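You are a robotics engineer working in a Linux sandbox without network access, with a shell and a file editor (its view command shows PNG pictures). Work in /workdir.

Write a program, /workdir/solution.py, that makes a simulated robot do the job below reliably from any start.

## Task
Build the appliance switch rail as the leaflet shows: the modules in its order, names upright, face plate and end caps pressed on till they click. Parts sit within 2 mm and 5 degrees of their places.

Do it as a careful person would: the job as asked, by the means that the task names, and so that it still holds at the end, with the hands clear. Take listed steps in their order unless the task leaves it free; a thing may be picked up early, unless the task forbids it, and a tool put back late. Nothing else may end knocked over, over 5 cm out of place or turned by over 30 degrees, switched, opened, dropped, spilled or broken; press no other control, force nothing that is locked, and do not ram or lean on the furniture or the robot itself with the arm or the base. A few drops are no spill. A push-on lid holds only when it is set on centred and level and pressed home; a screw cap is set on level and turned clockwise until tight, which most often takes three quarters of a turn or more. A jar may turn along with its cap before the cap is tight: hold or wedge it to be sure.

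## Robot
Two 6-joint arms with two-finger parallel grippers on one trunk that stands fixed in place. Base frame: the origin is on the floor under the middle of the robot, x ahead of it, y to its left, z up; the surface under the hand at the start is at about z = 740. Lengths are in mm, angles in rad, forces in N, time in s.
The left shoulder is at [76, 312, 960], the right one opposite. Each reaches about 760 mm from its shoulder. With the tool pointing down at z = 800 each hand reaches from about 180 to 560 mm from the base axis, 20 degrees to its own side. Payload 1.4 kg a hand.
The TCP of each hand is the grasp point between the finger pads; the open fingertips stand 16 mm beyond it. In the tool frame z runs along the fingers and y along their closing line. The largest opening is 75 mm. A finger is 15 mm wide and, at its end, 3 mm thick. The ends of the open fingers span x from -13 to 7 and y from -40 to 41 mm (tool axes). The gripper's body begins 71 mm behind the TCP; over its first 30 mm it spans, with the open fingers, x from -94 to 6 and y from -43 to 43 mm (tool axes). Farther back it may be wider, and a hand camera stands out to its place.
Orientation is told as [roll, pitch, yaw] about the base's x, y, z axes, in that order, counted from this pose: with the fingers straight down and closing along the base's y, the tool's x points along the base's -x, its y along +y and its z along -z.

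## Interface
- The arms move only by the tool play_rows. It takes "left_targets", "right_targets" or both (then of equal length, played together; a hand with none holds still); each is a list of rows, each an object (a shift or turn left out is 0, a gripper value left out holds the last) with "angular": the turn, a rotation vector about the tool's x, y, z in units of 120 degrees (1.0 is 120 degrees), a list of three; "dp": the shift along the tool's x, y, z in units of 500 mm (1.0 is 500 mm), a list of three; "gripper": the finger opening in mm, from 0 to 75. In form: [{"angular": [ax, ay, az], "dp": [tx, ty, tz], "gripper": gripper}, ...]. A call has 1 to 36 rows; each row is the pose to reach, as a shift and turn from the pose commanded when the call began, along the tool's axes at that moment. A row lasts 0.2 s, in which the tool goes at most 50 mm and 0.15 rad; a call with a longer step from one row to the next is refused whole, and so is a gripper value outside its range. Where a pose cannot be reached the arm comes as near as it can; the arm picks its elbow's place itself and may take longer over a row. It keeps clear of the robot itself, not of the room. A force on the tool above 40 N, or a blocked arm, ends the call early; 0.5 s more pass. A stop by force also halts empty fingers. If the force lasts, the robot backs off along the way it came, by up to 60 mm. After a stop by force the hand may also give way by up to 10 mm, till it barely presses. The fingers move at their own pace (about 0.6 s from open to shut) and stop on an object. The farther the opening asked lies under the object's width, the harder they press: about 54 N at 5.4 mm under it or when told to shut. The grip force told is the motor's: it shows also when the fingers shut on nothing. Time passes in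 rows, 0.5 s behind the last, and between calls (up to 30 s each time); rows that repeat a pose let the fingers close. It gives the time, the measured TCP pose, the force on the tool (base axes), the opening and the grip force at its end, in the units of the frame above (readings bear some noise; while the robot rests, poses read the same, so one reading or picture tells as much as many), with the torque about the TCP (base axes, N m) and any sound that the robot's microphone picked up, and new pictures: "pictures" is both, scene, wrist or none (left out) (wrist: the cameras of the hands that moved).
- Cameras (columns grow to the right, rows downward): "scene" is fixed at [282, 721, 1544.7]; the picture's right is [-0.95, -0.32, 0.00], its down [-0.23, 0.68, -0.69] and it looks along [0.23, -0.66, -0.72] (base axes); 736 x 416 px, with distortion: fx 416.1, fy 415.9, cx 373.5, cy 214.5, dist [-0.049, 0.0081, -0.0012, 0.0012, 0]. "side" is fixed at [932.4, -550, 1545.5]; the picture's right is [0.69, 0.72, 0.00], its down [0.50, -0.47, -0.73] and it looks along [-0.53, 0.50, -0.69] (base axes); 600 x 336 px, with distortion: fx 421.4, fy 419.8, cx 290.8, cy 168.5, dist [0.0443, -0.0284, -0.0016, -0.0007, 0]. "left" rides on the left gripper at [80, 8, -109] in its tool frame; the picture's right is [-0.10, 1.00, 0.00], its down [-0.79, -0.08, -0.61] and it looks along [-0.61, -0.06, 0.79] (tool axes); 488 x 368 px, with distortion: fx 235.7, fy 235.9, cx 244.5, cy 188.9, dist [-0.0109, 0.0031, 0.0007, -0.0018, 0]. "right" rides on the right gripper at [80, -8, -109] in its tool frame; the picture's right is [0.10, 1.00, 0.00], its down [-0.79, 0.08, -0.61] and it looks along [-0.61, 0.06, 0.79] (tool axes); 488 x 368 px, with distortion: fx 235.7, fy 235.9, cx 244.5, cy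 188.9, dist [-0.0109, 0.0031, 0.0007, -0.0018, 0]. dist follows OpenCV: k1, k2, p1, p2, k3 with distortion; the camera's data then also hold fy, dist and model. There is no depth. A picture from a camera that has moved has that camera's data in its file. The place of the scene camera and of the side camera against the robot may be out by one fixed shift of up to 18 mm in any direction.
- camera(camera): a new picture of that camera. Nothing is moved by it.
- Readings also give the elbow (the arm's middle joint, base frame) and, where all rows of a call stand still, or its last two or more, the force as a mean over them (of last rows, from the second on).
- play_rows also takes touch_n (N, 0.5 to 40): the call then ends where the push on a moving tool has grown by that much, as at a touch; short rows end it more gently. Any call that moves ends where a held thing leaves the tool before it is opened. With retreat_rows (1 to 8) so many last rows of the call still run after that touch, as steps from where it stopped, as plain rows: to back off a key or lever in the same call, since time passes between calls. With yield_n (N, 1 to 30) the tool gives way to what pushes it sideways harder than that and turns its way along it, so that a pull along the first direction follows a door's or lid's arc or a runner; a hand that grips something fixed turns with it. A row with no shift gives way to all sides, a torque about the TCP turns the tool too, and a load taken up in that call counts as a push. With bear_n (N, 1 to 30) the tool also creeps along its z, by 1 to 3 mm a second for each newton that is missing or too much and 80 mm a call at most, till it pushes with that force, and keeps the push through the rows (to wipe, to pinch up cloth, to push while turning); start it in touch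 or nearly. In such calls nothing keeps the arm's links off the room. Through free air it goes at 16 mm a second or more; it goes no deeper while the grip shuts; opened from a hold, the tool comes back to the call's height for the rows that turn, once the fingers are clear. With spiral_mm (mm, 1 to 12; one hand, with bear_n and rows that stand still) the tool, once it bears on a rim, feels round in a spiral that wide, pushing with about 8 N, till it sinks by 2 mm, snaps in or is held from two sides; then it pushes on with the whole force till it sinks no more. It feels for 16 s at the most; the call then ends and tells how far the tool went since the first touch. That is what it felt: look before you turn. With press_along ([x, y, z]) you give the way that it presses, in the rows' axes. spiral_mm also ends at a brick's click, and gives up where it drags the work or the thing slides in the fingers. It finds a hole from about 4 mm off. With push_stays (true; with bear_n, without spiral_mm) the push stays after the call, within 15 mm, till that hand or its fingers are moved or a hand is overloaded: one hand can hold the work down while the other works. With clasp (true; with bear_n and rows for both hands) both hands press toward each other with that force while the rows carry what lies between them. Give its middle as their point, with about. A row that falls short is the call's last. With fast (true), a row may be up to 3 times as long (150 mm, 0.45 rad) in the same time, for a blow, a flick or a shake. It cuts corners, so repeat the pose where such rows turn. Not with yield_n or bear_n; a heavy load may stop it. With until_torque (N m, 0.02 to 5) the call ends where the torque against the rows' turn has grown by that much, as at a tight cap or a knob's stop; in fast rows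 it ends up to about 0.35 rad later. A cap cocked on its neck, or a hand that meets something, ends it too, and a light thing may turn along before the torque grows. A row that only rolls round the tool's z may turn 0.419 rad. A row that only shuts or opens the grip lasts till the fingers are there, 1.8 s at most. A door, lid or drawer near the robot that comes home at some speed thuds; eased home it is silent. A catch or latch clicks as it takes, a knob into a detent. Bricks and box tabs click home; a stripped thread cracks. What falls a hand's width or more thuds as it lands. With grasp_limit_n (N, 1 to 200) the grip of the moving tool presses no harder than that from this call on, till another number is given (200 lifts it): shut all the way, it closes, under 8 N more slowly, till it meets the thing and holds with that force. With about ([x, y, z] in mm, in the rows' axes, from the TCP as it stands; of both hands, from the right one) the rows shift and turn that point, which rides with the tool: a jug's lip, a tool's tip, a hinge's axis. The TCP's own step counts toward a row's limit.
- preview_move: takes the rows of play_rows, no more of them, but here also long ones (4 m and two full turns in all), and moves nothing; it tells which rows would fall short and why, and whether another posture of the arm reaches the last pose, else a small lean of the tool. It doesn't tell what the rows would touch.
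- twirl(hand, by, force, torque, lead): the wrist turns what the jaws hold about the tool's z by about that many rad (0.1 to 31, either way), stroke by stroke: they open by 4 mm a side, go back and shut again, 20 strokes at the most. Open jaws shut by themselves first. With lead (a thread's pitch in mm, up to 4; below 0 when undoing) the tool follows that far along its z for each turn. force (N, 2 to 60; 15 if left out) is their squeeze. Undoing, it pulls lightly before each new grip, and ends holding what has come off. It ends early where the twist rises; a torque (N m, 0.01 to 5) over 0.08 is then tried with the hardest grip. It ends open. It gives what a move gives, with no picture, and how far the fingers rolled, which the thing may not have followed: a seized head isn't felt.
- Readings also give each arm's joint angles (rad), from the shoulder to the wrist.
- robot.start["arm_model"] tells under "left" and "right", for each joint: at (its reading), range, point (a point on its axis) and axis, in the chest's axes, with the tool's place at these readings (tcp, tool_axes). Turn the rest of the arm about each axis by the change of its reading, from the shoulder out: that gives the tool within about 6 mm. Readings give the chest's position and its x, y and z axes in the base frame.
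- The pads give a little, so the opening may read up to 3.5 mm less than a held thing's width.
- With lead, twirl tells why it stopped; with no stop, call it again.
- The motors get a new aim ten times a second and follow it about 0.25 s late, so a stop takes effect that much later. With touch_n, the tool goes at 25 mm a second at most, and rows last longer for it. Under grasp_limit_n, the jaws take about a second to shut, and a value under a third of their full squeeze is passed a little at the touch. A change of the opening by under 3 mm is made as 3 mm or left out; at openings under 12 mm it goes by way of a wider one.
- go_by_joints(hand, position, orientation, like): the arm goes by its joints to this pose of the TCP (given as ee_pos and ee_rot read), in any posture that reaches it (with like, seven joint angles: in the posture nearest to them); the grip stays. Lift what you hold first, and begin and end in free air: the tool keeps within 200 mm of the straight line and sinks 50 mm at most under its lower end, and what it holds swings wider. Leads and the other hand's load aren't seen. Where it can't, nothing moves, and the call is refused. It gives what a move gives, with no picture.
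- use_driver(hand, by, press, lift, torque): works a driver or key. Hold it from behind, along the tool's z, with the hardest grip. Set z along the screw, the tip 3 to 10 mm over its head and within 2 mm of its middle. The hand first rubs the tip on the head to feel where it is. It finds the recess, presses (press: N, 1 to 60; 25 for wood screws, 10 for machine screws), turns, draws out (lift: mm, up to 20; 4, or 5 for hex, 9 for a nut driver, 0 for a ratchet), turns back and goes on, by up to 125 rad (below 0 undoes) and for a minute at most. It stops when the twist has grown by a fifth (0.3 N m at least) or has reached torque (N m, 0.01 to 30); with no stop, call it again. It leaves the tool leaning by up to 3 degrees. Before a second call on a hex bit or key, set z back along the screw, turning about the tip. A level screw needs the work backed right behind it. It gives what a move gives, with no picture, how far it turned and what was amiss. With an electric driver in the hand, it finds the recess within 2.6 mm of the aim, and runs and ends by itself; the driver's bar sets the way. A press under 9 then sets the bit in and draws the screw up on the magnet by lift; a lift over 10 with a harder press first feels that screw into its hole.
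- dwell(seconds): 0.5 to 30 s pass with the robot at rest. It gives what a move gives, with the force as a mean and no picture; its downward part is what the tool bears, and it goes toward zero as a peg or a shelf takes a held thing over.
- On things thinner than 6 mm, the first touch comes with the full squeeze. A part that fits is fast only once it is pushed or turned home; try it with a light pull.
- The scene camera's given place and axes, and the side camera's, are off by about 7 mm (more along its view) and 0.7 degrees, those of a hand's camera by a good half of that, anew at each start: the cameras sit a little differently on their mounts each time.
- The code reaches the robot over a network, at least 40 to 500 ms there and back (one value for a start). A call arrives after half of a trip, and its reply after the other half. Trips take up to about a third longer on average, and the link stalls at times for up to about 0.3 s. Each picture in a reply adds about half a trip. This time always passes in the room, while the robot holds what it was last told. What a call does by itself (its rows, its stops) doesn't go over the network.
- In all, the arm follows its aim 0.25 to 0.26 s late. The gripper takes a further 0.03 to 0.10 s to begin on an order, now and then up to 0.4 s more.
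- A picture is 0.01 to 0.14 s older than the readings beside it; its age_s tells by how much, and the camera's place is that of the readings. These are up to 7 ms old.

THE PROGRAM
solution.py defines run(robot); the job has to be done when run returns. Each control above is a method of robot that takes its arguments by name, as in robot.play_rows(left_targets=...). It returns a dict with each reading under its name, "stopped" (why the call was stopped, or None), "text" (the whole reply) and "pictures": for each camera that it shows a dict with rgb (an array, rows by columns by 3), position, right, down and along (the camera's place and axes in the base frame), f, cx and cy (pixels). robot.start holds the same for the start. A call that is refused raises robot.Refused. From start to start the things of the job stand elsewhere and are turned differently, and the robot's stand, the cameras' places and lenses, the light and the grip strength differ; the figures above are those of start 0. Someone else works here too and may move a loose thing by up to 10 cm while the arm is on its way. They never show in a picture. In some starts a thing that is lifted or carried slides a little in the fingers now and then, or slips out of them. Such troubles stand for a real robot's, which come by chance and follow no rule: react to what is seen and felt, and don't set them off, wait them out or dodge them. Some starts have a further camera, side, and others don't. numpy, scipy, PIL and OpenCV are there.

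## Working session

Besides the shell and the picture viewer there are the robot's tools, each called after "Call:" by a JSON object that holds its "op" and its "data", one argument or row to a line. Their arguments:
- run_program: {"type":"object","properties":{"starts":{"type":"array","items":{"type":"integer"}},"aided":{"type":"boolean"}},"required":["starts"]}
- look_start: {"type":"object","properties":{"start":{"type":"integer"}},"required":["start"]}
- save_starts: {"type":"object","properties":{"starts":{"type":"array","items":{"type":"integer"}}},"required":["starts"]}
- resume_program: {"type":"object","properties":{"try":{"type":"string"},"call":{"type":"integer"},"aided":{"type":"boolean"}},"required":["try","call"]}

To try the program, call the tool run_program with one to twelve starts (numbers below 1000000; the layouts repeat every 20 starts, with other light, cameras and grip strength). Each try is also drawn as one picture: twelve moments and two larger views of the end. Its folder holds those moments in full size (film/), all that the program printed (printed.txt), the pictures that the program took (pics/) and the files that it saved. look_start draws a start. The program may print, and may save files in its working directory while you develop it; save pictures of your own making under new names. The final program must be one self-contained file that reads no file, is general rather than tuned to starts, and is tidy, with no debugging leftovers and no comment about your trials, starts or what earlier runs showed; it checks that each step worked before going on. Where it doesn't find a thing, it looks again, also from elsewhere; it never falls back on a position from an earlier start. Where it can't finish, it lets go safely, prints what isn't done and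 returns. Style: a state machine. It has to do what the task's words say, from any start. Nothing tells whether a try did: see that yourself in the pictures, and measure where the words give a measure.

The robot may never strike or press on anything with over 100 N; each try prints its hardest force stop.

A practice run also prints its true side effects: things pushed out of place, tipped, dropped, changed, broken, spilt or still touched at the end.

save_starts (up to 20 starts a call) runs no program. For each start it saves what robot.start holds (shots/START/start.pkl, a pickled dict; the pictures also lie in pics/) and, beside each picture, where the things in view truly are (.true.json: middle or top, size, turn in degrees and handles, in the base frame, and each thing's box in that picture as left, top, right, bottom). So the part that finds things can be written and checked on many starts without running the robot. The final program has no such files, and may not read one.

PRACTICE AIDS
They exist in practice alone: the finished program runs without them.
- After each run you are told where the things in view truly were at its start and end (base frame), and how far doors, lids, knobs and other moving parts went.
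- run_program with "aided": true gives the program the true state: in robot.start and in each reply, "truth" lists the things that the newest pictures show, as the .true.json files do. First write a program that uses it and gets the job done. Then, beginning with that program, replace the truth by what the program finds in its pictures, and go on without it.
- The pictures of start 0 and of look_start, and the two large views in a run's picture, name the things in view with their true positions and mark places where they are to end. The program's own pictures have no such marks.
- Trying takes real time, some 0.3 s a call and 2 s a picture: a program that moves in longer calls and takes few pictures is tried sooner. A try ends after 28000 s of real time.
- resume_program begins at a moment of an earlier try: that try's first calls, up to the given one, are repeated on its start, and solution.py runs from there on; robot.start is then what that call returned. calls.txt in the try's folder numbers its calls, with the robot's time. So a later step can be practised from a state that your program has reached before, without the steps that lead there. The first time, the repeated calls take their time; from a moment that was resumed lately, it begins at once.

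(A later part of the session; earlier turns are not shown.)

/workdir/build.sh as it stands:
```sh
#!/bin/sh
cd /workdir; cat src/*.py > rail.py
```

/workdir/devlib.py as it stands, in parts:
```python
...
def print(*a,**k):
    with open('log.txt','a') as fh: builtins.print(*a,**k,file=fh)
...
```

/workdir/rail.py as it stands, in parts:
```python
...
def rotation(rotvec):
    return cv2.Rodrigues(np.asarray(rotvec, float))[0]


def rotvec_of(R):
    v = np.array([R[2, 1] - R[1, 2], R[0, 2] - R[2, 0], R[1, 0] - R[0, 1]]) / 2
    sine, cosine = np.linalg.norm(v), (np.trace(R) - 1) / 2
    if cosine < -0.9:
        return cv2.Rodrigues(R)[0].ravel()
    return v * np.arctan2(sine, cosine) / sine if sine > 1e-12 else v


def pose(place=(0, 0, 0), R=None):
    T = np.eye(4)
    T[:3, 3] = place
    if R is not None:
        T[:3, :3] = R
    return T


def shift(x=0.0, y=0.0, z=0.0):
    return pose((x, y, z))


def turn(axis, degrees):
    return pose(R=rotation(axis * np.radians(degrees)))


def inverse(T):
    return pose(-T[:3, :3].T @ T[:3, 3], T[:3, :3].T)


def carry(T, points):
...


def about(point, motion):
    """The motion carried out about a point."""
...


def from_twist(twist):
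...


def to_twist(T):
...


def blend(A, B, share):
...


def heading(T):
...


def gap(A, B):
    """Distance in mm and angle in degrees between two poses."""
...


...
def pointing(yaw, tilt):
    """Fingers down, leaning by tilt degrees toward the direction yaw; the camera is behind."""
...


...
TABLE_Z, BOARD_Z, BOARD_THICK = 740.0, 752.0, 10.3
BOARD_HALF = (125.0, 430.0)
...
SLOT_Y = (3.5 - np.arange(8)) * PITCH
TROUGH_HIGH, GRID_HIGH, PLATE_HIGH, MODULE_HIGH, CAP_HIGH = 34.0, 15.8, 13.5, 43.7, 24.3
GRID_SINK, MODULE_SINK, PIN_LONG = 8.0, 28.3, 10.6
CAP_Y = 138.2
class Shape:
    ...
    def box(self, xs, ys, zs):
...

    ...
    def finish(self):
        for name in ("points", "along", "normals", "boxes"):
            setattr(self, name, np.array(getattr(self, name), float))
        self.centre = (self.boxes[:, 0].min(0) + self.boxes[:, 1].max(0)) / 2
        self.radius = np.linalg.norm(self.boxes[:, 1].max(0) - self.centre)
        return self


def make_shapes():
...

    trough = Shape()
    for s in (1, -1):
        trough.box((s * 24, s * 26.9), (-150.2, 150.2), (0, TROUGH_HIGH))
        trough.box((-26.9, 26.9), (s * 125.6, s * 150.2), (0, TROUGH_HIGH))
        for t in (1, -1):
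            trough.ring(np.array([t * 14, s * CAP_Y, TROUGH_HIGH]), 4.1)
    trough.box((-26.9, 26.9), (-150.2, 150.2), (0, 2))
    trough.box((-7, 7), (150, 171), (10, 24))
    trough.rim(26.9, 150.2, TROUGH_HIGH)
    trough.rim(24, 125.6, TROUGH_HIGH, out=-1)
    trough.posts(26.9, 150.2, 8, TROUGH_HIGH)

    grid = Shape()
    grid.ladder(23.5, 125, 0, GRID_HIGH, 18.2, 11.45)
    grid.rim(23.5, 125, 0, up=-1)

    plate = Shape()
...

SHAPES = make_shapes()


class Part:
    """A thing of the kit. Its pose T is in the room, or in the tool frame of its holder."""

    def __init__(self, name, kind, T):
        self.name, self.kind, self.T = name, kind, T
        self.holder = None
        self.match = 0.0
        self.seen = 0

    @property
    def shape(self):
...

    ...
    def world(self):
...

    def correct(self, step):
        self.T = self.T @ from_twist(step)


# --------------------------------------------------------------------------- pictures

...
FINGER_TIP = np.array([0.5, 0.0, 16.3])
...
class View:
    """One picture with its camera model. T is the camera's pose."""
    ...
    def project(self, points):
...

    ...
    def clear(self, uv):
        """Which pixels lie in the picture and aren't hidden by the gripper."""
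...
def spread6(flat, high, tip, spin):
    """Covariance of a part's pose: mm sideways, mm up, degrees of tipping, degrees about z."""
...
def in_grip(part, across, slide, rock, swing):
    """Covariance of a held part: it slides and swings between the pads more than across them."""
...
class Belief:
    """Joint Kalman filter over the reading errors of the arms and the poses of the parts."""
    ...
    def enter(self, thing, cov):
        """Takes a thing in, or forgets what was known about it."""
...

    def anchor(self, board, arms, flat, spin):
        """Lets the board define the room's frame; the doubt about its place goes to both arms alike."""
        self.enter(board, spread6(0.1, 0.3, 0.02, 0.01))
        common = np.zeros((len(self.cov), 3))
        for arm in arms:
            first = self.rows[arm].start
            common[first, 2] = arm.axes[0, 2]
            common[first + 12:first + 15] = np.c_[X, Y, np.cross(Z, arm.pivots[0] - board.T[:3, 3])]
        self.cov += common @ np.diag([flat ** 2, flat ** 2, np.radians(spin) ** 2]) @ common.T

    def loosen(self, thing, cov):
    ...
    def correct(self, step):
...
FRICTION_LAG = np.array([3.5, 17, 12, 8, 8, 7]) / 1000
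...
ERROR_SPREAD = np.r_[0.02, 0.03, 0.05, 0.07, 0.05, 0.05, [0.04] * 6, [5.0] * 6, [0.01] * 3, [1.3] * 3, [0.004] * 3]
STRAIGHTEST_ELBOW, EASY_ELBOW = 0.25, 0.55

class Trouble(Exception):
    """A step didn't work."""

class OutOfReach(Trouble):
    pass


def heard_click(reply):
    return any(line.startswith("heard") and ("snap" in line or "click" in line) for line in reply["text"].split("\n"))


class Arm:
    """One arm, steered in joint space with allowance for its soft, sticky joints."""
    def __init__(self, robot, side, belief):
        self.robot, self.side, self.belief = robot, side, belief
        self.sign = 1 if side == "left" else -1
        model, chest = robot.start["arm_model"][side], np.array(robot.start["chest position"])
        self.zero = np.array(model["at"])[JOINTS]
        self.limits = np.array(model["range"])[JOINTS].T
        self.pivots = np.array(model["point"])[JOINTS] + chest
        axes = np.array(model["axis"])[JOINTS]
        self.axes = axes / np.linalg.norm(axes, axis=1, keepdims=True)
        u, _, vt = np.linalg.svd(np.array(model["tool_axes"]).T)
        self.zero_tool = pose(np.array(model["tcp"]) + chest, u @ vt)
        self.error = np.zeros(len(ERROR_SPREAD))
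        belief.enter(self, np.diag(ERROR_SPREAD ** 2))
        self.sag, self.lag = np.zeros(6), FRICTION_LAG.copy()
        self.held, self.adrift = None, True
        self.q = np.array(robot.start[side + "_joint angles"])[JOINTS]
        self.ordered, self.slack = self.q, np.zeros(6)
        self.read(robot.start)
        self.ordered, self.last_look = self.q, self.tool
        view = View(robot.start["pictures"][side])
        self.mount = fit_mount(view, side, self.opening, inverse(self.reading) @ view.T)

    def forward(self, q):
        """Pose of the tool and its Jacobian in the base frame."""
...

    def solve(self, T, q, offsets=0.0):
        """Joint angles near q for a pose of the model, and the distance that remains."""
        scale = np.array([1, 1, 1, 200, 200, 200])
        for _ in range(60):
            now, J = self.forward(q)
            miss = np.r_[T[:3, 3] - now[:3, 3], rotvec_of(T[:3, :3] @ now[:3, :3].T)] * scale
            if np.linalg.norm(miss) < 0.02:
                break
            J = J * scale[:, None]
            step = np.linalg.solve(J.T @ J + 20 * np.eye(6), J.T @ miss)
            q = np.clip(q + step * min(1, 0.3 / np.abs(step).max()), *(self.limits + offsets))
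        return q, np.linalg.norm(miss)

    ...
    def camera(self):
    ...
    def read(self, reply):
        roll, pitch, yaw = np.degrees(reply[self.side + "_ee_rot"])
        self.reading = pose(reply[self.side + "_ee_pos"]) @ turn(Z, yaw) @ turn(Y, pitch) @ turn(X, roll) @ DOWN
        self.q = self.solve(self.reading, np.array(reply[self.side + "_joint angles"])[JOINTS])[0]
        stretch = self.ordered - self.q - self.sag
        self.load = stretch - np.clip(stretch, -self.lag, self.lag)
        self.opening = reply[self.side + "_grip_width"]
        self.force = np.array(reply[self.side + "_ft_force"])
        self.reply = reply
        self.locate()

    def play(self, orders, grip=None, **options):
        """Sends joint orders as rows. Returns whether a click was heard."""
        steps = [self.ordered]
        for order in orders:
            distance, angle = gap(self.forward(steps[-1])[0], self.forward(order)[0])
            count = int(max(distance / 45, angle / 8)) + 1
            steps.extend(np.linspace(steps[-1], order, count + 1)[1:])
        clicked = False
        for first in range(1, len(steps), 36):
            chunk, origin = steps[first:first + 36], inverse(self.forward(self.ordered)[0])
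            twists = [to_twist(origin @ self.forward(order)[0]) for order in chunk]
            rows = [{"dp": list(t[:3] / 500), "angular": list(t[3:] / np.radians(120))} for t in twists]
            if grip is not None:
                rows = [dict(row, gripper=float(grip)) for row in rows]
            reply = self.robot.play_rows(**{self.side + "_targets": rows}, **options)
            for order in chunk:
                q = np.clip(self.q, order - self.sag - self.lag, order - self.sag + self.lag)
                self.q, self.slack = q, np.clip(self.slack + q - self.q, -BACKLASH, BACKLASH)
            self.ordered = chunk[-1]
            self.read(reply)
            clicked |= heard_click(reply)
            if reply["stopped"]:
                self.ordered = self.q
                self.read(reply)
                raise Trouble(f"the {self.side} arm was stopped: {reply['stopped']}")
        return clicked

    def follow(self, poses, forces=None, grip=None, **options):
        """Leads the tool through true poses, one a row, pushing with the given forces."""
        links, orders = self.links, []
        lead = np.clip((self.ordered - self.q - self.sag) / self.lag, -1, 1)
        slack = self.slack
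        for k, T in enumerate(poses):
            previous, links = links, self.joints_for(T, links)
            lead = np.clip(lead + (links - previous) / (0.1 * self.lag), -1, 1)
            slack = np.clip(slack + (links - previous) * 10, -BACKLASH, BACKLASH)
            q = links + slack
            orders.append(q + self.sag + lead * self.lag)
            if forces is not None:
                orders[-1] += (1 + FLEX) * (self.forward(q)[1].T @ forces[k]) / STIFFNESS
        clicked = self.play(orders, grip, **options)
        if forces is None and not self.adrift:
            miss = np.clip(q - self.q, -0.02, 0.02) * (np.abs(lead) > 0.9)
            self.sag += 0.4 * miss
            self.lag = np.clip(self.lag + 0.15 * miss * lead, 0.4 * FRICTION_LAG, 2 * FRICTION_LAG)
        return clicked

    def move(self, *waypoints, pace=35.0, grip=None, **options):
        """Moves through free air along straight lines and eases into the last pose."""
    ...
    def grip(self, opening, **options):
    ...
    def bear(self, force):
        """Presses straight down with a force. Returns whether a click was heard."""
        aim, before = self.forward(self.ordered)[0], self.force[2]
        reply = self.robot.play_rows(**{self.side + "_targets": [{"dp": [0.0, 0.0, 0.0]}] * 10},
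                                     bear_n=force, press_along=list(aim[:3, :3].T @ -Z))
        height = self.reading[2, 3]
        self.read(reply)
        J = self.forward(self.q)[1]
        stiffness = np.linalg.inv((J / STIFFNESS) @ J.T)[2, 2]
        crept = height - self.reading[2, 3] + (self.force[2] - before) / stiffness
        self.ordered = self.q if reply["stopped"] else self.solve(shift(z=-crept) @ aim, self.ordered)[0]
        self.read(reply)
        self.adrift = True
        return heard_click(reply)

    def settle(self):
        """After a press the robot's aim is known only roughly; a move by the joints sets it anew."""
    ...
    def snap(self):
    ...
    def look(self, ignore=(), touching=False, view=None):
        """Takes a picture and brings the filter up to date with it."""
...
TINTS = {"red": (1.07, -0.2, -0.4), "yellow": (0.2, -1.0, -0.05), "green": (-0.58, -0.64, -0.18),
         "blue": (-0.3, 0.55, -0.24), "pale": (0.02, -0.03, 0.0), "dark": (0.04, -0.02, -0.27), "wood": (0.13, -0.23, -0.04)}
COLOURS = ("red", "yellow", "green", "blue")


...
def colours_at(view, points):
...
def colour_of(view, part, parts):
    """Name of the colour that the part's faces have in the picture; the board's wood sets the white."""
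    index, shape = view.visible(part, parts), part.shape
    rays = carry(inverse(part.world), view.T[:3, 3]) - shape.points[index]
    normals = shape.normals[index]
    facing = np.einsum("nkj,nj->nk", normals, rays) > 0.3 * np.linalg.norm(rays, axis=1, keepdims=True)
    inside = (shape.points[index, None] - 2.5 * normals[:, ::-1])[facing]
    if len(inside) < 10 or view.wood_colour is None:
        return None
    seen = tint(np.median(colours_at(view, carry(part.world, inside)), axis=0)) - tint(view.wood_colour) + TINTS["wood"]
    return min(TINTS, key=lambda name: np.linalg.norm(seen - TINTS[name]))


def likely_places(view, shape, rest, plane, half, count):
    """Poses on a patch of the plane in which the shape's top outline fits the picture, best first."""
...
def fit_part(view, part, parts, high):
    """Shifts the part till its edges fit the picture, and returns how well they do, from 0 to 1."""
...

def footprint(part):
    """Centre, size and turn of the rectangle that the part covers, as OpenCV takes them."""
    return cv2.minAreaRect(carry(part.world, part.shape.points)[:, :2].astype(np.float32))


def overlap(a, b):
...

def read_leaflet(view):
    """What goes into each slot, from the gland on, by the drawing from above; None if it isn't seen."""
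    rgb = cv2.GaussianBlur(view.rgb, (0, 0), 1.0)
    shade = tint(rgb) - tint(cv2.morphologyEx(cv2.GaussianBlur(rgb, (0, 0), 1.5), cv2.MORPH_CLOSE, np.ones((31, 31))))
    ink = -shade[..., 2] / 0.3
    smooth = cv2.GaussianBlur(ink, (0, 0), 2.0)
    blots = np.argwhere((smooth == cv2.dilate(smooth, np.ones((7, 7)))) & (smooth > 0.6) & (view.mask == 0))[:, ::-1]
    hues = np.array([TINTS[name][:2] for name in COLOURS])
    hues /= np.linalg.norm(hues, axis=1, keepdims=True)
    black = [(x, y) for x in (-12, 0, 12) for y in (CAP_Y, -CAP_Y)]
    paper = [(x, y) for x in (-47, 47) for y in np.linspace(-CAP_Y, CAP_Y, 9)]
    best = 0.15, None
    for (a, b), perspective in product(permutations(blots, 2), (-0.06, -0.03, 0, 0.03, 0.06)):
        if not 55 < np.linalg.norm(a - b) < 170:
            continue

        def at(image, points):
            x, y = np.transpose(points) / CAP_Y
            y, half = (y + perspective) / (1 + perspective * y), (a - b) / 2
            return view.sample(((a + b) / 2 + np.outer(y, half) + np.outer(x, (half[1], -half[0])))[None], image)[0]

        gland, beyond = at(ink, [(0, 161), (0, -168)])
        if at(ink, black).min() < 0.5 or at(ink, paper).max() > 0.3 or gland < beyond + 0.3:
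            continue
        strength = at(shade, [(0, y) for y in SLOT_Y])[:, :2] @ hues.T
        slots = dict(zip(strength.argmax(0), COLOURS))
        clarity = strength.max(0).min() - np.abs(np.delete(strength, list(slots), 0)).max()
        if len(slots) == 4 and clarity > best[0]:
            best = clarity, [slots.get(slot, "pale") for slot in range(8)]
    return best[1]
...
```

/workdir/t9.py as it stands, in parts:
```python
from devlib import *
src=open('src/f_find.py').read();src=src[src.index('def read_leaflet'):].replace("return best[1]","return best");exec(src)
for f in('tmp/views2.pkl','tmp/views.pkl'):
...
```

View /workdir/v/a.jpg

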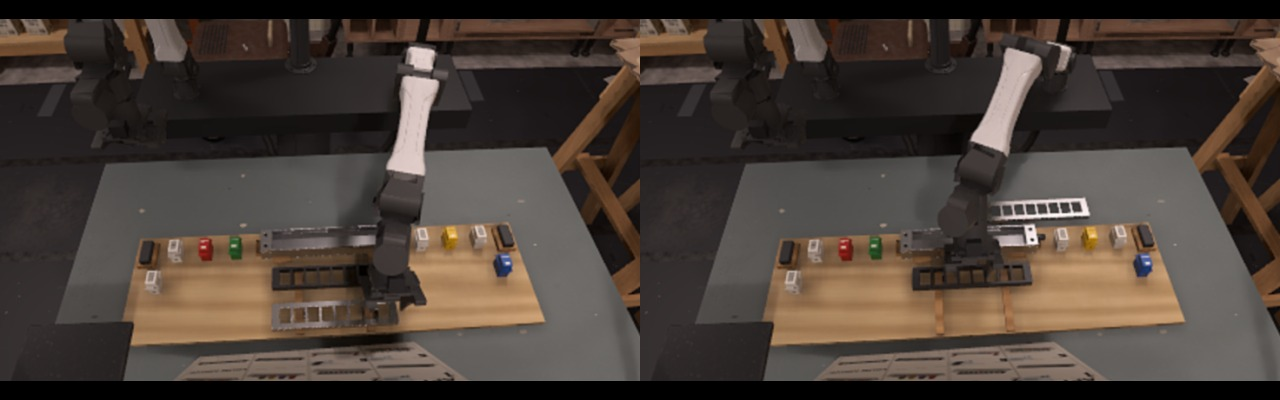

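```bash
cd /workdir && cp -r src tmp/src_before_job && python3 - <<'E'
import re
def sub(f,a,b,n=1):
    s=open(f).read();assert a in s,(f,a);open(f,'w').write(s.replace(a,b,n))
f='src/b_kit.py'
sub(f,'''    def __init__(self, name, kind, T):
        self.name, self.kind, self.T = name, kind, T
        self.holder = None
        self.match = 0.0
        self.seen = 0
''','''    def __init__(self, kind, T, colour=None):
        self.kind, self.T, self.colour = kind, T, colour
        self.holder = None
        self.seen, self.match = 0, 0.0

    @property
    def name(self):
        return name_of(self.kind, self.colour)
''')
sub(f,'''SHAPES = make_shapes()
''','''SHAPES = make_shapes()
COLOURS = ("red", "yellow", "green", "blue")
KIT = ([("trough", "pale"), ("grid", "dark"), ("plate", "pale")] + [("module", colour) for colour in COLOURS]
       + [("module", "pale")] * 4 + [("cap", "dark")] * 2)
LONG = ("trough", "grid", "plate")


def name_of(kind, colour):
    if kind == "module":
        return f"{colour} module" if colour in COLOURS else "fuse"
    return {"plate": "face plate", "cap": "end cap"}.get(kind, kind)
''')
sub(f,'''        self.centre = (self.boxes[:, 0].min(0) + self.boxes[:, 1].max(0)) / 2
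        self.radius = np.linalg.norm(self.boxes[:, 1].max(0) - self.centre)
''','''        self.low, self.high = self.boxes[:, 0].min(0), self.boxes[:, 1].max(0)
        self.centre = (self.low + self.high) / 2
        self.radius = np.linalg.norm(self.high - self.centre)
''')
sub(f,'''    trough.box((-7, 7), (150, 171), (10, 24))
''','''    trough.box((-7, 7), (-171, 171), (0, 1))
''')
sub(f,'''    trough.box((-7, 7), (-171, 171), (0, 1))
''','')
f='src/d_belief.py'
sub(f,'''    def anchor(self''','''    def forget(self, part):
        self.enter(part, np.eye(6))
        self.parts.remove(part)

    def anchor(self''')
f='src/e_arm.py'
sub(f,'STRAIGHTEST_ELBOW, EASY_ELBOW = 0.25, 0.55','STRAIGHTEST_ELBOW, EASY = 0.3, 0.6')
sub(f,'''class OutOfReach(Trouble):
    pass


def heard_click(reply):
    return any(line.startswith("heard") and ("snap" in line or "click" in line) for line in reply["text"].split("\\n"))
''','''class Lost(Trouble):
    def __init__(self, part):
        super().__init__(f"the {part.name} isn't where it was")
        self.part = part
''')
sub(f,'''        self.held, self.adrift = None, True
''','''        self.held, self.adrift, self.clicked = None, True, False
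''')
s=open(f).read();a=s.index('    def solve(');b=s.index('    def correct(')
s=s[:a]+'''    def solve(self, T, q, low=-np.inf, high=np.inf):
        """Joint angles near q and within bounds for a pose of the model, and the distance that remains."""
        scale = np.array([1, 1, 1, 200, 200, 200])
        q = np.clip(q, low, high)
        for _ in range(60):
            now, J = self.forward(q)
            miss = np.r_[T[:3, 3] - now[:3, 3], rotvec_of(T[:3, :3] @ now[:3, :3].T)] * scale
            J = J * scale[:, None]
            step = np.linalg.solve(J.T @ J + 20 * np.eye(6), J.T @ miss)
            J = J * ~((q <= low) & (step < 0) | (q >= high) & (step > 0))
            step = np.linalg.solve(J.T @ J + 20 * np.eye(6), J.T @ miss)
            if np.abs(step).max() < 2e-5:
                break
            q = np.clip(q + step * min(1, 0.3 / np.abs(step).max()), low, high)
        return q, np.linalg.norm(miss)

    def joints_for(self, T, q):
        """Joint readings at which the unloaded tool truly has the pose T, and the distance that remains."""
        offsets, base, tool = self.error[:6], self.error[12:15], self.error[15:21] + self.error[21:]
        low, high = self.limits[0] + 0.04, self.limits[1] - 0.04
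        low[2] = STRAIGHTEST_ELBOW
        q, miss = self.solve(pose(-base) @ T @ inverse(from_twist(tool)), q + offsets, low + offsets, high + offsets)
        return q - offsets, miss

    def ease(self, T):
        """How far a pose is from a straight elbow and from the joints' stops; 0 if it is out of reach."""
        q, miss = self.joints_for(T, self.zero)
        return 0.0 if miss > 0.5 else min(q[2], 0.1 + 4 * np.abs(self.limits - q).min())

    def eased(self, T):
        """The pose T, leaning outward as far as is needed to reach it with ease."""
        outward = (T[:3, 3] - self.pivots[0]) * (1, 1, 0)
        axis = np.cross(outward / np.linalg.norm(outward), Z)
        best = 0.0, T
        for lean in range(0, 40, 3):
            leaning = about(T[:3, 3], turn(axis, lean)) @ T
            ease = self.ease(leaning)
            if ease > EASY:
                return leaning
            if ease > best[0] + 0.05:
                best = ease, leaning
        return best[1]

'''+s[b:]
open(f,'w').write(s)
sub(f,'''        self.reply = reply
''','''        self.reply = reply
        self.clicked |= any(line.startswith("heard") and ("snap" in line or "click" in line) for line in reply["text"].split("\\n"))
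''')
sub(f,'"""Sends joint orders as rows. Returns whether a click was heard."""','"""Sends joint orders as rows."""')
sub(f,'''        clicked = False
''','')
sub(f,'''            clicked |= heard_click(reply)
''','')
sub(f,'''                self.ordered = self.q
                self.read(reply)
                raise Trouble(f"the {self.side} arm was stopped: {reply['stopped']}")
        return clicked
''','''                self.ordered, self.adrift = self.q, True
                self.read(reply)
                raise Trouble(f"the {self.side} arm was stopped: {reply['stopped']}")
''')
sub(f,'''            previous, links = links, self.joints_for(T, links)
''','''            previous, (links, miss) = links, self.joints_for(T, links)
            if miss > 25:
                raise Trouble(f"the {self.side} hand can't reach {T[:3, 3].round()}")
''')
sub(f,'clicked = self.play(orders, grip, **options)','self.play(orders, grip, **options)')
sub(f,'''2 * FRICTION_LAG)
        return clicked
''','''2 * FRICTION_LAG)
''')
sub(f,'"""Presses straight down with a force. Returns whether a click was heard."""','"""Presses straight down with a force."""')
sub(f,'''        self.adrift = True
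        return heard_click(reply)
''','''        self.adrift = True
''')
f='src/f_find.py'
sub(f,'''COLOURS = ("red", "yellow", "green", "blue")
''','')
sub(f,'''"dark": (0.04, -0.02, -0.27), "wood": (0.13, -0.23, -0.04)}''','''"dark": (0.0, 0.02, -0.27),
         "wood": (0.13, -0.23, -0.04), "brown": (0.17, -0.24, -0.4)}''')
sub(f,'''    inside = (shape.points''','''    if part.kind == "cap":
        facing &= normals[..., 2] > 0.9
    inside = (shape.points''')
sub(f,'''    return min(TINTS, key=lambda name: np.linalg.norm(seen - TINTS[name]))
''','''    name = min(TINTS, key=lambda name: np.linalg.norm(seen - TINTS[name]))
    # The black caps gleam on top, and the pale modules are dark in the shade.
    return {("cap", "pale"): "dark", ("module", "dark"): "pale"}.get((part.kind, name), name)
''')
s=open(f).read();a=s.index('def footprint');b=s.index('def read_leaflet')
s=s[:a]+'''def overlap(a, b, margin):
    """Whether two parts, seen from above, come within the margin of each other."""
    rectangles = []
    for part in (a, b):
        centre, (width, length), angle = cv2.minAreaRect(carry(part.world, part.shape.points)[:, :2].astype(np.float32))
        rectangles.append((centre, (width + margin, length + margin), angle))
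    return cv2.rotatedRectangleIntersection(*rectangles)[0] != cv2.INTERSECT_NONE


def candidates(view, kind, rest, plane, half, parts, high):
    """Parts of this kind that the picture may show on a patch of the plane, each with its match."""
    found = []
    for T in likely_places(view, SHAPES[kind], rest, plane, half, 10 if kind in LONG else 60):
        part = Part(kind, T)
        if not any(overlap(part, other, 8 if other.kind in LONG else -6) for other in parts):
            part.match = fit_part(view, part, parts + [part], high)
            if part.match > 0.4:
                part.colour = colour_of(view, part, parts + [part])
                found.append(part)
    return found


def gland_side(views, trough):
    """1 if the black gland is at the trough's +y end, else -1."""
    darkness = []
    for end in (1, -1):
        points = carry(trough.T, [(x, end * y, 20) for x in (-3, 0, 3) for y in (156, 160, 164)])
        shown = [view for view in views if view.clear(view.project(points)).all()]
        darkness.append(np.median([np.median(colours_at(view, points)) for view in shown]))
    return 1 if darkness[0] < darkness[1] else -1


def upside_down(view, module):
    """Whether a coloured module shows its white window, which belongs above the name, on its -x side."""
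    def whiteness(side):
        points = [(side * x, y, MODULE_HIGH) for x in (8.5, 9.5, 10.5) for y in (-3, -1, 1, 3)]
        return np.median(colours_at(view, carry(module.T, points)).min(1))

    return whiteness(-1) > 1.25 * whiteness(1)


'''+s[b:]
open(f,'w').write(s)
E
cat > src/g_plan.py <<'E'
# --------------------------------------------------------------------------- choosing grasps

# For each kind: the fingertips' place, the hand's yaw, its tilts in order of liking (degrees),
# the part's width there and the opening. All are for the left hand; the right one is its mirror image.
FITTING = {"grid": ((1, 0, 7), 0, (31, 34, 37), 61.1, 75),
           "module": ((0, 0, 34), -90, (10, 5, 14, 0, 18, 21), 30, 46),
           "plate": ((0, 0, 3.5), -90, (12, 16, 20), 54, 70),
           "cap": ((0, 0, 14.5), -90, (15, 10, 5, 20), 53, 70)}
CARRYING = {"grid": ((1, 56, 7), 0, (33, 36, 39), 61.1, 75),
            "module": ((0, 0, 34), 0, (15, 25, 35), 21, 37),
            "plate": ((-2, 103, 9.5), 0, (33, 36, 39), 43.85, 58),
            "cap": ((0, 0, 16), 0, (15, 25, 35), 23, 39)}
AMPLE, SCANT = 0.85, 0.48


def raised(T, height):
    return shift(z=height) @ T


class Grasp:
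    """Where an arm's tool stands in a part's frame, and how wide the part is there."""

    def __init__(self, arm, tip, yaw, tilt, width, opening, cost):
        self.arm, self.tip, self.width, self.opening, self.cost = arm, np.array(tip, float), width, opening, cost
        self.T = pose(tip) @ pointing(yaw, tilt) @ pose(-FINGER_TIP)

    def ease(self, T):
        """How easily the arm holds a part so at the pose T."""
        return min(AMPLE, self.arm.ease(raised(T @ self.T, 10)))

    def free(self, T, others):
        """Whether the open hand keeps off the other parts while the part has the pose T."""
        points = carry(T @ self.T, hand_points(self.opening))
        for other in others:
            local = carry(inverse(other.T), points)
            if np.any(np.all((local > other.shape.low - 1.5) & (local < other.shape.high + 1.5), axis=1)):
                return False
        return True


def hand_points(opening):
    """Points on the fingers, the gripper's body and the camera, in the tool frame."""
    points = list(product((-94, -70, -45, -20, 6), (-43, -20, 0, 20, 43), (-71, -101)))
    points += product((70, 95), (-25, 0, 25), (-97, -121))
    for z, share, side in product((16.3, 10, 3, -5, -15, -30, -45), np.linspace(0, 1, 5), (1, -1)):
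        back, thick = -5.3 - 0.88 * (16.3 - z), np.interp(z, (-53, -11, 16.3), (25, 7.4, 3))
        points.append((6 + share * (back - 6), side * (opening / 2 + thick + share * (3 - thick)), z))
    return points


def grasps(table, kind, arms, turned=0):
    tip, yaw, tilts, width, opening = table[kind]
    return [Grasp(arm, carry(turn(Z, turned), np.multiply(tip, (1, arm.sign, 1))), yaw * arm.sign + turned, tilt, width, opening, 0.025 * rank)
            for arm in arms for rank, tilt in enumerate(tilts)]


class Plan:
    """A part, how to grip it, and where to stand it if it can't go straight to its seat."""

    def __init__(self, merit, part, grasp, spot=None):
        self.merit, self.part, self.grasp, self.spot = merit, part, grasp, spot


def direct_plans(part, seat, arms, others):
    for grasp in grasps(FITTING, part.kind, arms):
        ease = min(grasp.ease(part.T), grasp.ease(seat))
        if ease > SCANT and grasp.free(part.T, others):
            yield Plan(ease - grasp.cost, part, grasp)


def relay_plans(part, seat, arms, others, board):
    """Ways to stand the part on the table in front of the board, such that it can be fitted from there."""
    def usable(choice, T):
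        eases = [(grasp.ease(T), grasp) for grasp in choice if grasp.free(T, others)]
        return [(ease, grasp) for ease, grasp in eases if ease > STRAIGHTEST_ELBOW]

    firsts = usable([grasp for table in (FITTING, CARRYING) for turned in (0, 180) for grasp in grasps(table, part.kind, arms, turned)], part.T)
    seconds = [grasp for grasp in grasps(FITTING, part.kind, arms) if grasp.ease(seat) > SCANT]
    places = product((170, -170), (0,)) if part.kind in LONG else product((-55, 0, 55, -120, 120), range(-135, 181, 45))
    for y, yaw in places:
        spot = board.T @ shift(-BOARD_HALF[0] - 53, y, TABLE_Z - BOARD_Z) @ turn(Z, yaw)
        if any(overlap(Part(part.kind, spot), other, 15) for other in others):
            continue
        onward = max((ease for ease, _ in usable(seconds, spot)), default=0)
        if onward > EASY:
            distance, angle = gap(part.T, spot)
            for ease, grasp in firsts:
                ease = min(ease, onward, grasp.ease(spot))
                if ease > STRAIGHTEST_ELBOW and grasp.free(spot, others):
                    yield Plan(ease - grasp.cost - distance / 5000 - angle / 1000, part, grasp, spot)


E
cat > src/h_hand.py <<'E'
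# --------------------------------------------------------------------------- handling

FAINT_MATCH = 0.5


def travel(arm, goal, height, grip=None):
    """Goes to goal by way of the given height of the TCP."""
    def over(T):
        return arm.eased(raised(T, max(0.0, height - T[2, 3])))

    waypoints = [over(T) for T in (arm.tool, goal) if T[2, 3] < height - 3]
    if arm.held and arm.tool[2, 3] < height - 30:
        waypoints.insert(0, arm.eased(raised(arm.tool, 14)))
    if np.linalg.norm(arm.tool[:2, 3] - goal[:2, 3]) < 10 and gap(arm.tool, goal)[1] < 15:
        waypoints = []
    arm.move(*waypoints, arm.eased(goal), grip=grip)


def back_off(arm, height=35):
    arm.move(arm.eased(raised(arm.tool, height)), pace=14)
    arm.settle()


def home_in(arm, goal, tolerance, part):
    """Moves and looks till the tool is at goal(), which each look may change."""
    for _ in range(3):
        arm.move(goal(), pace=14)
        view = arm.look()
        if part.match < FAINT_MATCH:
            raise Lost(part)
        distance, angle = gap(arm.tool, goal())
        if distance < tolerance and angle < 1.5:
            break
    if distance > tolerance + 2.5:
        raise Trouble(f"the {arm.side} hand doesn't get into place with the {part.name}")
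    return view


def approach(arm, part, grasp):
    """Brings the open hand over a part and returns the picture from there."""
    travel(arm, raised(part.T @ grasp.T, 35), 860, grip=grasp.opening)
    view = arm.look()
    if part.match < FAINT_MATCH:
        raise Lost(part)
    if gap(arm.tool, raised(part.T @ grasp.T, 35))[0] > 5:
        view = home_in(arm, lambda: arm.eased(raised(part.T @ grasp.T, 25)), 3.0, part)
    return view


def take(arm, part, grasp):
    """Lowers the hand onto a part and grips it."""
    home_in(arm, lambda: part.T @ grasp.T, 2.2, part)
    arm.grip(0)
    if abs(arm.opening - grasp.width + 1) > 3.5:
        raise Trouble(f"the fingers didn't close on the {part.name}")
    held = inverse(arm.tool) @ part.T
    closing = held[:3, :3] @ grasp.T[:3, 1]
    middle = carry(held, grasp.tip)
    part.T = shift(y=-middle[1]) @ about(middle, pose(R=rotation(np.cross(closing, Y)))) @ held
    part.holder, arm.held, arm.clicked = arm, part, False
    arm.belief.enter(part, in_grip(part, 0.4, 0.6, 0.4, 0.8))


def bring(arm, T, clearance):
    """Carries the held part to the pose T, its underside at the height clearance on the way."""
    part = arm.held
    travel(arm, T @ inverse(part.T), clearance + arm.tool[2, 3] - part.world[2, 3])
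    arm.belief.loosen(part, in_grip(part, 0.1, 0.8, 0.2, 1.2))
    arm.look()


def let_go(arm, opening, rest):
    """Opens the fingers and backs off; the part stays on a level support at the height of the pose rest."""
    part, now = arm.held, arm.held.world
    part.T, part.holder, arm.held = shift(now[0, 3], now[1, 3], rest[2, 3]) @ turn(Z, heading(now)), None, None
    arm.belief.enter(part, spread6(1.0, 0.2, 0.1, np.degrees(0.7 / part.shape.radius)))
    arm.grip(opening)
    back_off(arm)
    arm.look()


def lead_part(arm, stages, pushed=(0, 0, 0)):
    """Leads the held part through (pose, force, rows) stages."""
    part = arm.held
    start, pushed = part.world, np.asarray(pushed, float)
    poses, forces = [], []
    for T, force, rows in stages:
        for share in np.arange(1, rows + 1) / rows:
            now = blend(start, T, share)
            poses.append(now @ inverse(part.T))
            push = pushed + (force - pushed) * share
            forces.append(np.r_[push, np.cross(carry(poses[-1], FINGER_TIP) - poses[-1][:3, 3], push)])
        start, pushed = T, force
    arm.follow(poses, forces)


def cornered(mouth, corner, back, height, roll, pitch):
    """A part's pose with its corner lowest, drawn back from the mouth's corner by (x, y) mm."""
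    side = np.sign(corner)
    lean = turn(Y, side[0] * roll) @ turn(X, -side[1] * pitch)
    return mouth @ shift(-side[0] * back[0], -side[1] * back[1], height) @ about(corner, lean)


def set_down(arm, T, opening):
    """Stands the held part on the table."""
    part = arm.held
    bring(arm, raised(T, 15), 825)
    lead_part(arm, [(raised(T, 2), 0 * Z, 3), (raised(T, -2), -1.5 * Z, 3), (raised(T, -2), -1.5 * Z, 1)])
    lead_part(arm, [(part.world, 0 * Z, 2)])
    let_go(arm, opening, T)


def fit_grid(arm, seat, end):
    grid, corner = arm.held, np.array([23.5, 125 * arm.sign, 0])

    def at(back, height, roll, pitch):
        return cornered(seat() @ shift(z=GRID_SINK), corner, back, height, roll, pitch)

    bring(arm, at((4, 5), 30, 0, 0), 810)
    home_in(arm, lambda: at((4, 5), 5, 8, 1.2) @ inverse(grid.T), 2.0, grid)
    across, along = (seat()[:3, :3] * np.sign(corner)).T[:2]
    lead_part(arm, [(at((4, 5), -4, 8, 1.2), -Z, 4), (at((4, 0), -4, 8, 1.2), 4 * along - Z, 5),
                    (at((4, 0), -4, 8, -0.3), 4 * along - 2 * Z, 4), (at((0, 0), -5, 8, 0), 3 * (across + along) - 2 * Z, 5),
                    (at((0, 0), -6, 0, 0), 3 * (across + along - Z), 5), (seat(), -7 * Z, 4), (seat(), -Z, 4)])


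def fit_module(arm, seat, end):
    module, corner = arm.held, np.array([-17.5, 10.6 * arm.sign, 0])

    def at(back, height, roll, pitch):
        return cornered(seat() @ shift(z=MODULE_SINK), corner, (back, back), height, roll, pitch)

    bring(arm, at(3, 24, 5, 8), 822)
    home_in(arm, lambda: at(3, 5, 5, 8) @ inverse(module.T), 1.8, module)
    inward = seat()[:3, :3] @ np.sign(corner)
    lead_part(arm, [(at(3, -2, 5, 8), -0.5 * Z, 3), (at(0, -4, 5, 8), 2.5 * inward - Z, 5),
                    (at(0, -8, 4, 6), 2 * inward - 2 * Z, 3), (at(0, -12, 0, 0), inward - 2 * Z, 3),
                    (seat(), -2 * Z, 4), (seat(), -6 * Z, 2), (seat(), -Z, 3)])


def fit_plate(arm, seat, end):
    """Leans the plate so that the near edges of its windows slip down beside the modules' heads first."""
    plate = arm.held

    def at(back, height, roll):
        return seat() @ shift(-back, 0, 12.2 + height) @ about((-15.7, 0, 11.5), turn(Y, -roll))

    bring(arm, at(2.5, 22, 8), 822)
    home_in(arm, lambda: at(2.5, 4, 8) @ inverse(plate.T), 1.2, plate)
    across, along = seat()[:3, :2].T
    touching = at(2.5, -3, 8)
    lead_part(arm, [(at(2.5, -2, 8), -Z, 4), (touching, 2.5 * along - 2 * Z, 3), (touching, -2.5 * along - 2 * Z, 6),
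                    (touching, 2.5 * along - 2 * Z, 6), (touching, -2 * Z, 3), (at(0, -4, 8), 3 * across - 2 * Z, 5),
                    (at(0, -6, 0), 2 * across - 3 * Z, 5), (seat(), -3 * Z, 4)])


def fit_cap(arm, seat, end):
    """Leans the cap, slides its near pin into its hole and levels it."""
    cap = arm.held

    def at(back, height, roll):
        return seat() @ shift(back, 0.7 * end, PIN_LONG + height) @ about((-17.5, 0, 0), turn(Y, -roll))

    bring(arm, at(2.5, 20, 8), 822)
    home_in(arm, lambda: at(2.5, 3, 16) @ inverse(cap.T), 1.2, cap)
    across = seat()[:3, 0]
    lead_part(arm, [(at(2.5, -2, 16), -Z, 5), (at(0, -3, 16), -2.5 * across - 2 * Z, 6), (at(0, -4, 8), -1.5 * across - 2 * Z, 3),
                    (at(0, -5, 0), -0.5 * across - 2 * Z, 3), (at(0, -9, 0), -3 * Z, 4)])


def press_home(arm):
    """Pushes the held part down till it clicks, then eases off."""
    part, pushed = arm.held, -18 * Z
    lead_part(arm, [(part.world, pushed, 8), (part.world, pushed, 2)], -3 * Z)
    if not arm.clicked:
        arm.bear(29)
        pushed = -25 * Z
    lead_part(arm, [(part.world, 0 * Z, 6), (part.world, 0 * Z, 1)], pushed)


E
cat > src/i_job.py <<'E'
# --------------------------------------------------------------------------- the job

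FIT = {"grid": fit_grid, "module": fit_module, "plate": fit_plate, "cap": fit_cap}
SEAT_Z = {"grid": TROUGH_HIGH - GRID_SINK, "module": TROUGH_HIGH - GRID_SINK + GRID_HIGH - MODULE_SINK,
          "plate": TROUGH_HIGH, "cap": TROUGH_HIGH - PIN_LONG}
# For each kind, long ones first: the least match that counts as found, and its height over the board with the doubt in it.
FINDING = {"trough": (0.74, 0, 0.3), "grid": (0.62, 6, 3.0), "plate": (0.66, 6, 3.0), "module": (0.5, 0, 0.3), "cap": (0.75, 2, 1.5)}
# Places of the TCP in the board's frame, y toward the arm's own side, and the hand's tilt in degrees.
VIEWPOINTS = [(-165, 250, 200, 24), (-150, 20, 175, 24), (-110, 300, 150, 22)]
MORE_VIEWPOINTS = [(-70, 340, 140, 24), (-120, 170, 150, 20), (-90, 0, 150, 28), (-200, 100, 170, 12), (-200, 330, 170, 12)]
LEAFLET_VIEWS = [("left", -20), ("right", -80), ("left", 40), ("left", -60), ("left", 100), ("right", -150), ("left", 170)]
MOST_SETBACKS = 14


class GiveUp(Exception):
    """The job can't be finished."""


class Step:
    """A part of some kind and colour that belongs at y along the trough."""

    def __init__(self, kind, colour, y=0.0):
        self.kind, self.colour, self.y = kind, colour, y
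        self.name = name_of(kind, colour)


class Job:
    """The state machine: each state is a method that returns the next state."""

    def __init__(self, robot):
        self.robot, self.belief = robot, Belief()
        self.arms = [Arm(robot, side, self.belief) for side in ("left", "right")]
        self.arm = self.arms[0]
        self.board = self.plan = self.trouble = self.gland = self.steps = None
        self.missing, self.fitted, self.last_seen = list(KIT), {}, None
        self.setbacks = 0

    def run(self):
        state = self.find_board
        while state:
            try:
                state = state()
            except (Trouble, self.robot.Refused) as trouble:
                print(f"Setback: {trouble}")
                self.trouble = trouble
                self.setbacks += 1
                state = self.recover if self.setbacks <= MOST_SETBACKS else self.give_up
            except GiveUp as reason:
                print(f"Giving up: {reason}")
                state = self.give_up

    # ----- helpers

    def part(self, kind):
        return next(part for part in self.belief.parts if part.kind == kind)

    def others(self, part=None):
        return [other for other in self.belief.parts if other not in (part, self.board)]

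    def seat(self, step):
        """Where the step's part belongs; modules and the face plate go by the grid once that is in."""
        base = self.part("trough").T
        if step.kind in ("module", "plate") and self.part("grid") in self.fitted:
            base = self.part("grid").T @ shift(z=-SEAT_Z["grid"])
        return base @ shift(0, step.y, SEAT_Z[step.kind])

    def park(self, arm):
        rest = shift(330, 330 * arm.sign, 960) @ pointing(0, 0)
        if gap(arm.tool, rest)[0] > 40:
            travel(arm, rest, 900)

    def use(self, arm):
        """Makes room for an arm."""
        if arm is not self.arm:
            self.park(self.arm)
        self.arm = arm
        arm.settle()
        return arm

    def look_from(self, arm, x, y, z, tilt):
        travel(self.use(arm), self.board.T @ shift(x, y, z) @ pointing(0, tilt), 880, grip=75)
        return arm.look()

    def discover(self, views, x, y, half, on_table):
        """Takes in the missing parts that the pictures show around a place in the board's frame."""
        for kind, (least, level, doubt) in FINDING.items():
            if all(kind != wanted for wanted, _ in self.missing):
                continue
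            found = []
            for view, (height, high) in product(views, [(level, doubt)] + [(TABLE_Z - BOARD_Z, 0.3)] * on_table):
                for part in candidates(view, kind, np.eye(4), self.board.T @ shift(x, y, height), half, self.others(), high):
                    on_board = np.all(np.abs((inverse(self.board.T) @ part.T)[:2, 3]) < BOARD_HALF)
                    if part.match > least and on_board == (height >= 0):
                        found.append((part, high))
            for part, high in sorted(found, key=lambda entry: -entry[0].match):
                if (kind, part.colour) in self.missing and not any(overlap(part, other, -3) for other in self.others()):
                    self.missing.remove((kind, part.colour))
                    self.belief.enter(part, spread6(3.0, high, 0.2, np.degrees(2.5 / part.shape.radius)))
            if kind in LONG and any(kind == wanted for wanted, _ in self.missing):
                break
        if self.gland is None and ("trough", "pale") not in self.missing:
            self.gland = gland_side(views, self.part("trough"))

    def lose(self, part):
        self.last_seen = (inverse(self.board.T) @ part.world)[:2, 3]
        if part.holder:
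            part.T, part.holder.held, part.holder = part.world, None, None
        self.belief.forget(part)
        self.missing.append((part.kind, part.colour))

    def best_plan(self, step):
        """The best way to bring a fitting part to its seat, or else nearer to it."""
        parts = [part for part in self.others() if (part.kind, part.colour) == (step.kind, step.colour) and part not in self.fitted]
        seat = self.seat(step)
        plans = [plan for part in parts for plan in direct_plans(part, seat, self.arms, self.others(part))]
        plans = plans or [plan for part in parts for plan in relay_plans(part, seat, self.arms, self.others(part), self.board)]
        if not plans:
            raise GiveUp(f"no hand can get at the {step.name}")
        return max(plans, key=lambda plan: plan.merit)

    # ----- states

    def find_board(self):
        pictures = self.robot.start["pictures"]
        for name in ("scene", "side", "scene"):
            if name in pictures:
                fit, T = find_board(View(pictures[name]))
                if fit > 0.35:
                    self.board = Part("board", T)
                    self.belief.anchor(self.board, self.arms, 14, 1.2)
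                    return self.survey
                for arm in self.arms:
                    self.park(self.use(arm))
                pictures = {**pictures, **self.robot.camera(camera="scene")["pictures"]}
        raise GiveUp("the board with the kit isn't to be seen")

    def survey(self):
        views = [self.look_from(arm, x, y * arm.sign, z, tilt) for arm in self.arms[::-1] for x, y, z, tilt in VIEWPOINTS]
        self.discover(views, 0, 0, np.add(BOARD_HALF, 10), False)
        return self.choose

    def search(self):
        """Looks for what is missing: first around where it was, then all over."""
        if self.last_seen is not None:
            x, y = self.last_seen
            for dx, dy in ((-40, 0), (-70, 90), (-70, -90), (-130, 0)):
                arm = self.arms[int(y + dy < -30)]
                view = self.look_from(arm, np.clip(x + dx, -240, -50), np.clip(y + dy, -400, 400), 135, 14)
                self.discover([view], x, y, (170, 170), True)
                if not self.missing:
                    return self.choose
        for arm in self.arms:
            views = [self.look_from(arm, x, y * arm.sign, z, tilt) for x, y, z, tilt in MORE_VIEWPOINTS + VIEWPOINTS]
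            self.discover(views, -50, 0, np.add(BOARD_HALF, 100), True)
            if not self.missing:
                return self.choose
        raise GiveUp("can't find: " + ", ".join(name_of(*thing) for thing in self.missing))

    def read_leaflet(self):
        for side, y in LEAFLET_VIEWS:
            arm = self.use(self.arms[side == "right"])
            travel(arm, self.board.T @ shift(100, y, 130) @ pointing(0, 55), 880, grip=75)
            order = read_leaflet(arm.snap())
            if order:
                modules = [Step("module", colour, y * self.gland) for colour, y in zip(order, SLOT_Y)]
                modules.sort(key=lambda step: step.colour not in COLOURS)
                self.steps = [Step("grid", "dark"), *modules, Step("plate", "pale"), Step("cap", "dark", CAP_Y), Step("cap", "dark", -CAP_Y)]
                return self.choose
        raise GiveUp("the leaflet can't be read")

    def choose(self):
        if self.missing:
            return self.search
        if self.steps is None:
            return self.read_leaflet
        if not self.steps:
            return self.inspect
        if not self.fitted:
            # Later the rail would be in the way of a far reach for the face plate.
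            self.plan = self.best_plan(next(step for step in self.steps if step.kind == "plate"))
            if self.plan.spot is not None:
                return self.pick
        self.plan = self.best_plan(self.steps[0])
        return self.pick

    def pick(self):
        part, grasp = self.plan.part, self.plan.grasp
        arm = self.use(grasp.arm)
        view = approach(arm, part, grasp)
        if part.kind == "module":
            if colour_of(view, part, self.belief.parts) in set(COLOURS) - {part.colour}:
                raise Lost(part)
            if part.colour in COLOURS and upside_down(view, Part("module", part.T @ turn(Z, 90 - 90 * self.gland))):
                part.T = part.T @ turn(Z, 180)
                self.belief.enter(part, spread6(1.5, 0.3, 0.2, 2))
                return self.choose
        take(arm, part, grasp)
        return self.fit if self.plan.spot is None else self.put_aside

    def put_aside(self):
        set_down(self.arm, self.plan.spot, self.plan.grasp.opening)
        return self.choose

    def fit(self):
        arm, step, part = self.arm, self.steps[0], self.plan.part
        FIT[step.kind](arm, lambda: self.seat(step), np.sign(step.y))
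        arm.look(touching=True)
        off = to_twist(inverse(self.seat(step)) @ part.world)
        if not arm.clicked and (off[2] > (4.5 if step.kind == "cap" else 3) or np.linalg.norm(off[:2]) > 4):
            raise Trouble(f"the {step.name} didn't go in")
        return self.press if step.kind in ("plate", "cap") else self.release

    def press(self):
        if not self.arm.clicked:
            press_home(self.arm)
        if not self.arm.clicked:
            raise Trouble(f"the {self.steps[0].name} didn't click")
        return self.release

    def release(self):
        step, part, grasp = self.steps.pop(0), self.plan.part, self.plan.grasp
        for other in [self.part("trough"), *self.fitted]:
            self.belief.loosen(other, spread6(0.5, 0, 0, 0.1))
        self.fitted[part] = step
        let_go(self.arm, 42 if part.kind == "module" else grasp.opening, self.seat(step))
        return self.choose

    def inspect(self):
        self.look_from(self.arm, *np.multiply(VIEWPOINTS[1], (1, self.arm.sign, 1, 1)))
        for part, step in self.fitted.items():
            distance, angle = gap(part.T, self.seat(step))
            if distance > 2 or angle > 5 or part.seen > 20 and part.match < FAINT_MATCH:
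                print(f"The {step.name} may not sit right.")
        self.park(self.arm)
        print("The rail is built.")

    def recover(self):
        """Backs away from what went wrong and takes the work up again."""
        arm, part = self.arm, self.arm.held
        if part and arm.clicked:
            return self.release
        if part and arm.opening < self.plan.grasp.width - 6:
            self.lose(part)
        elif isinstance(self.trouble, Lost) and not part:
            self.lose(self.trouble.part)
        self.trouble = None
        if not arm.held and self.plan:
            arm.grip(self.plan.grasp.opening)
        if arm.tool[2, 3] < 870:
            back_off(arm, 40)
        arm.settle()
        if arm.held:
            self.belief.loosen(part, in_grip(part, 0.3, 3.0, 0.5, 5.0))
            arm.look()
            return self.fit if self.plan.spot is None else self.put_aside
        return self.choose if self.gland else self.survey

    def give_up(self):
        """Stands a held part on the table, clears the hands and tells what is left."""
        for arm in self.arms:
            try:
                if arm.held:
                    spot = self.board.T @ shift(-BOARD_HALF[0] - 53, 0, TABLE_Z - BOARD_Z)
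                    set_down(arm, spot, self.plan.grasp.opening)
                self.park(arm)
            except (Trouble, self.robot.Refused) as trouble:
                print(f"The {arm.side} hand isn't clear: {trouble}")
        print("Not done: " + (", ".join(step.name for step in self.steps) if self.steps else "the whole rail"))


def run(robot):
    Job(robot).run()
E
./build.sh; python3 -c "import rail"; wc -l rail.py
```

```text
1589 rail.py
```

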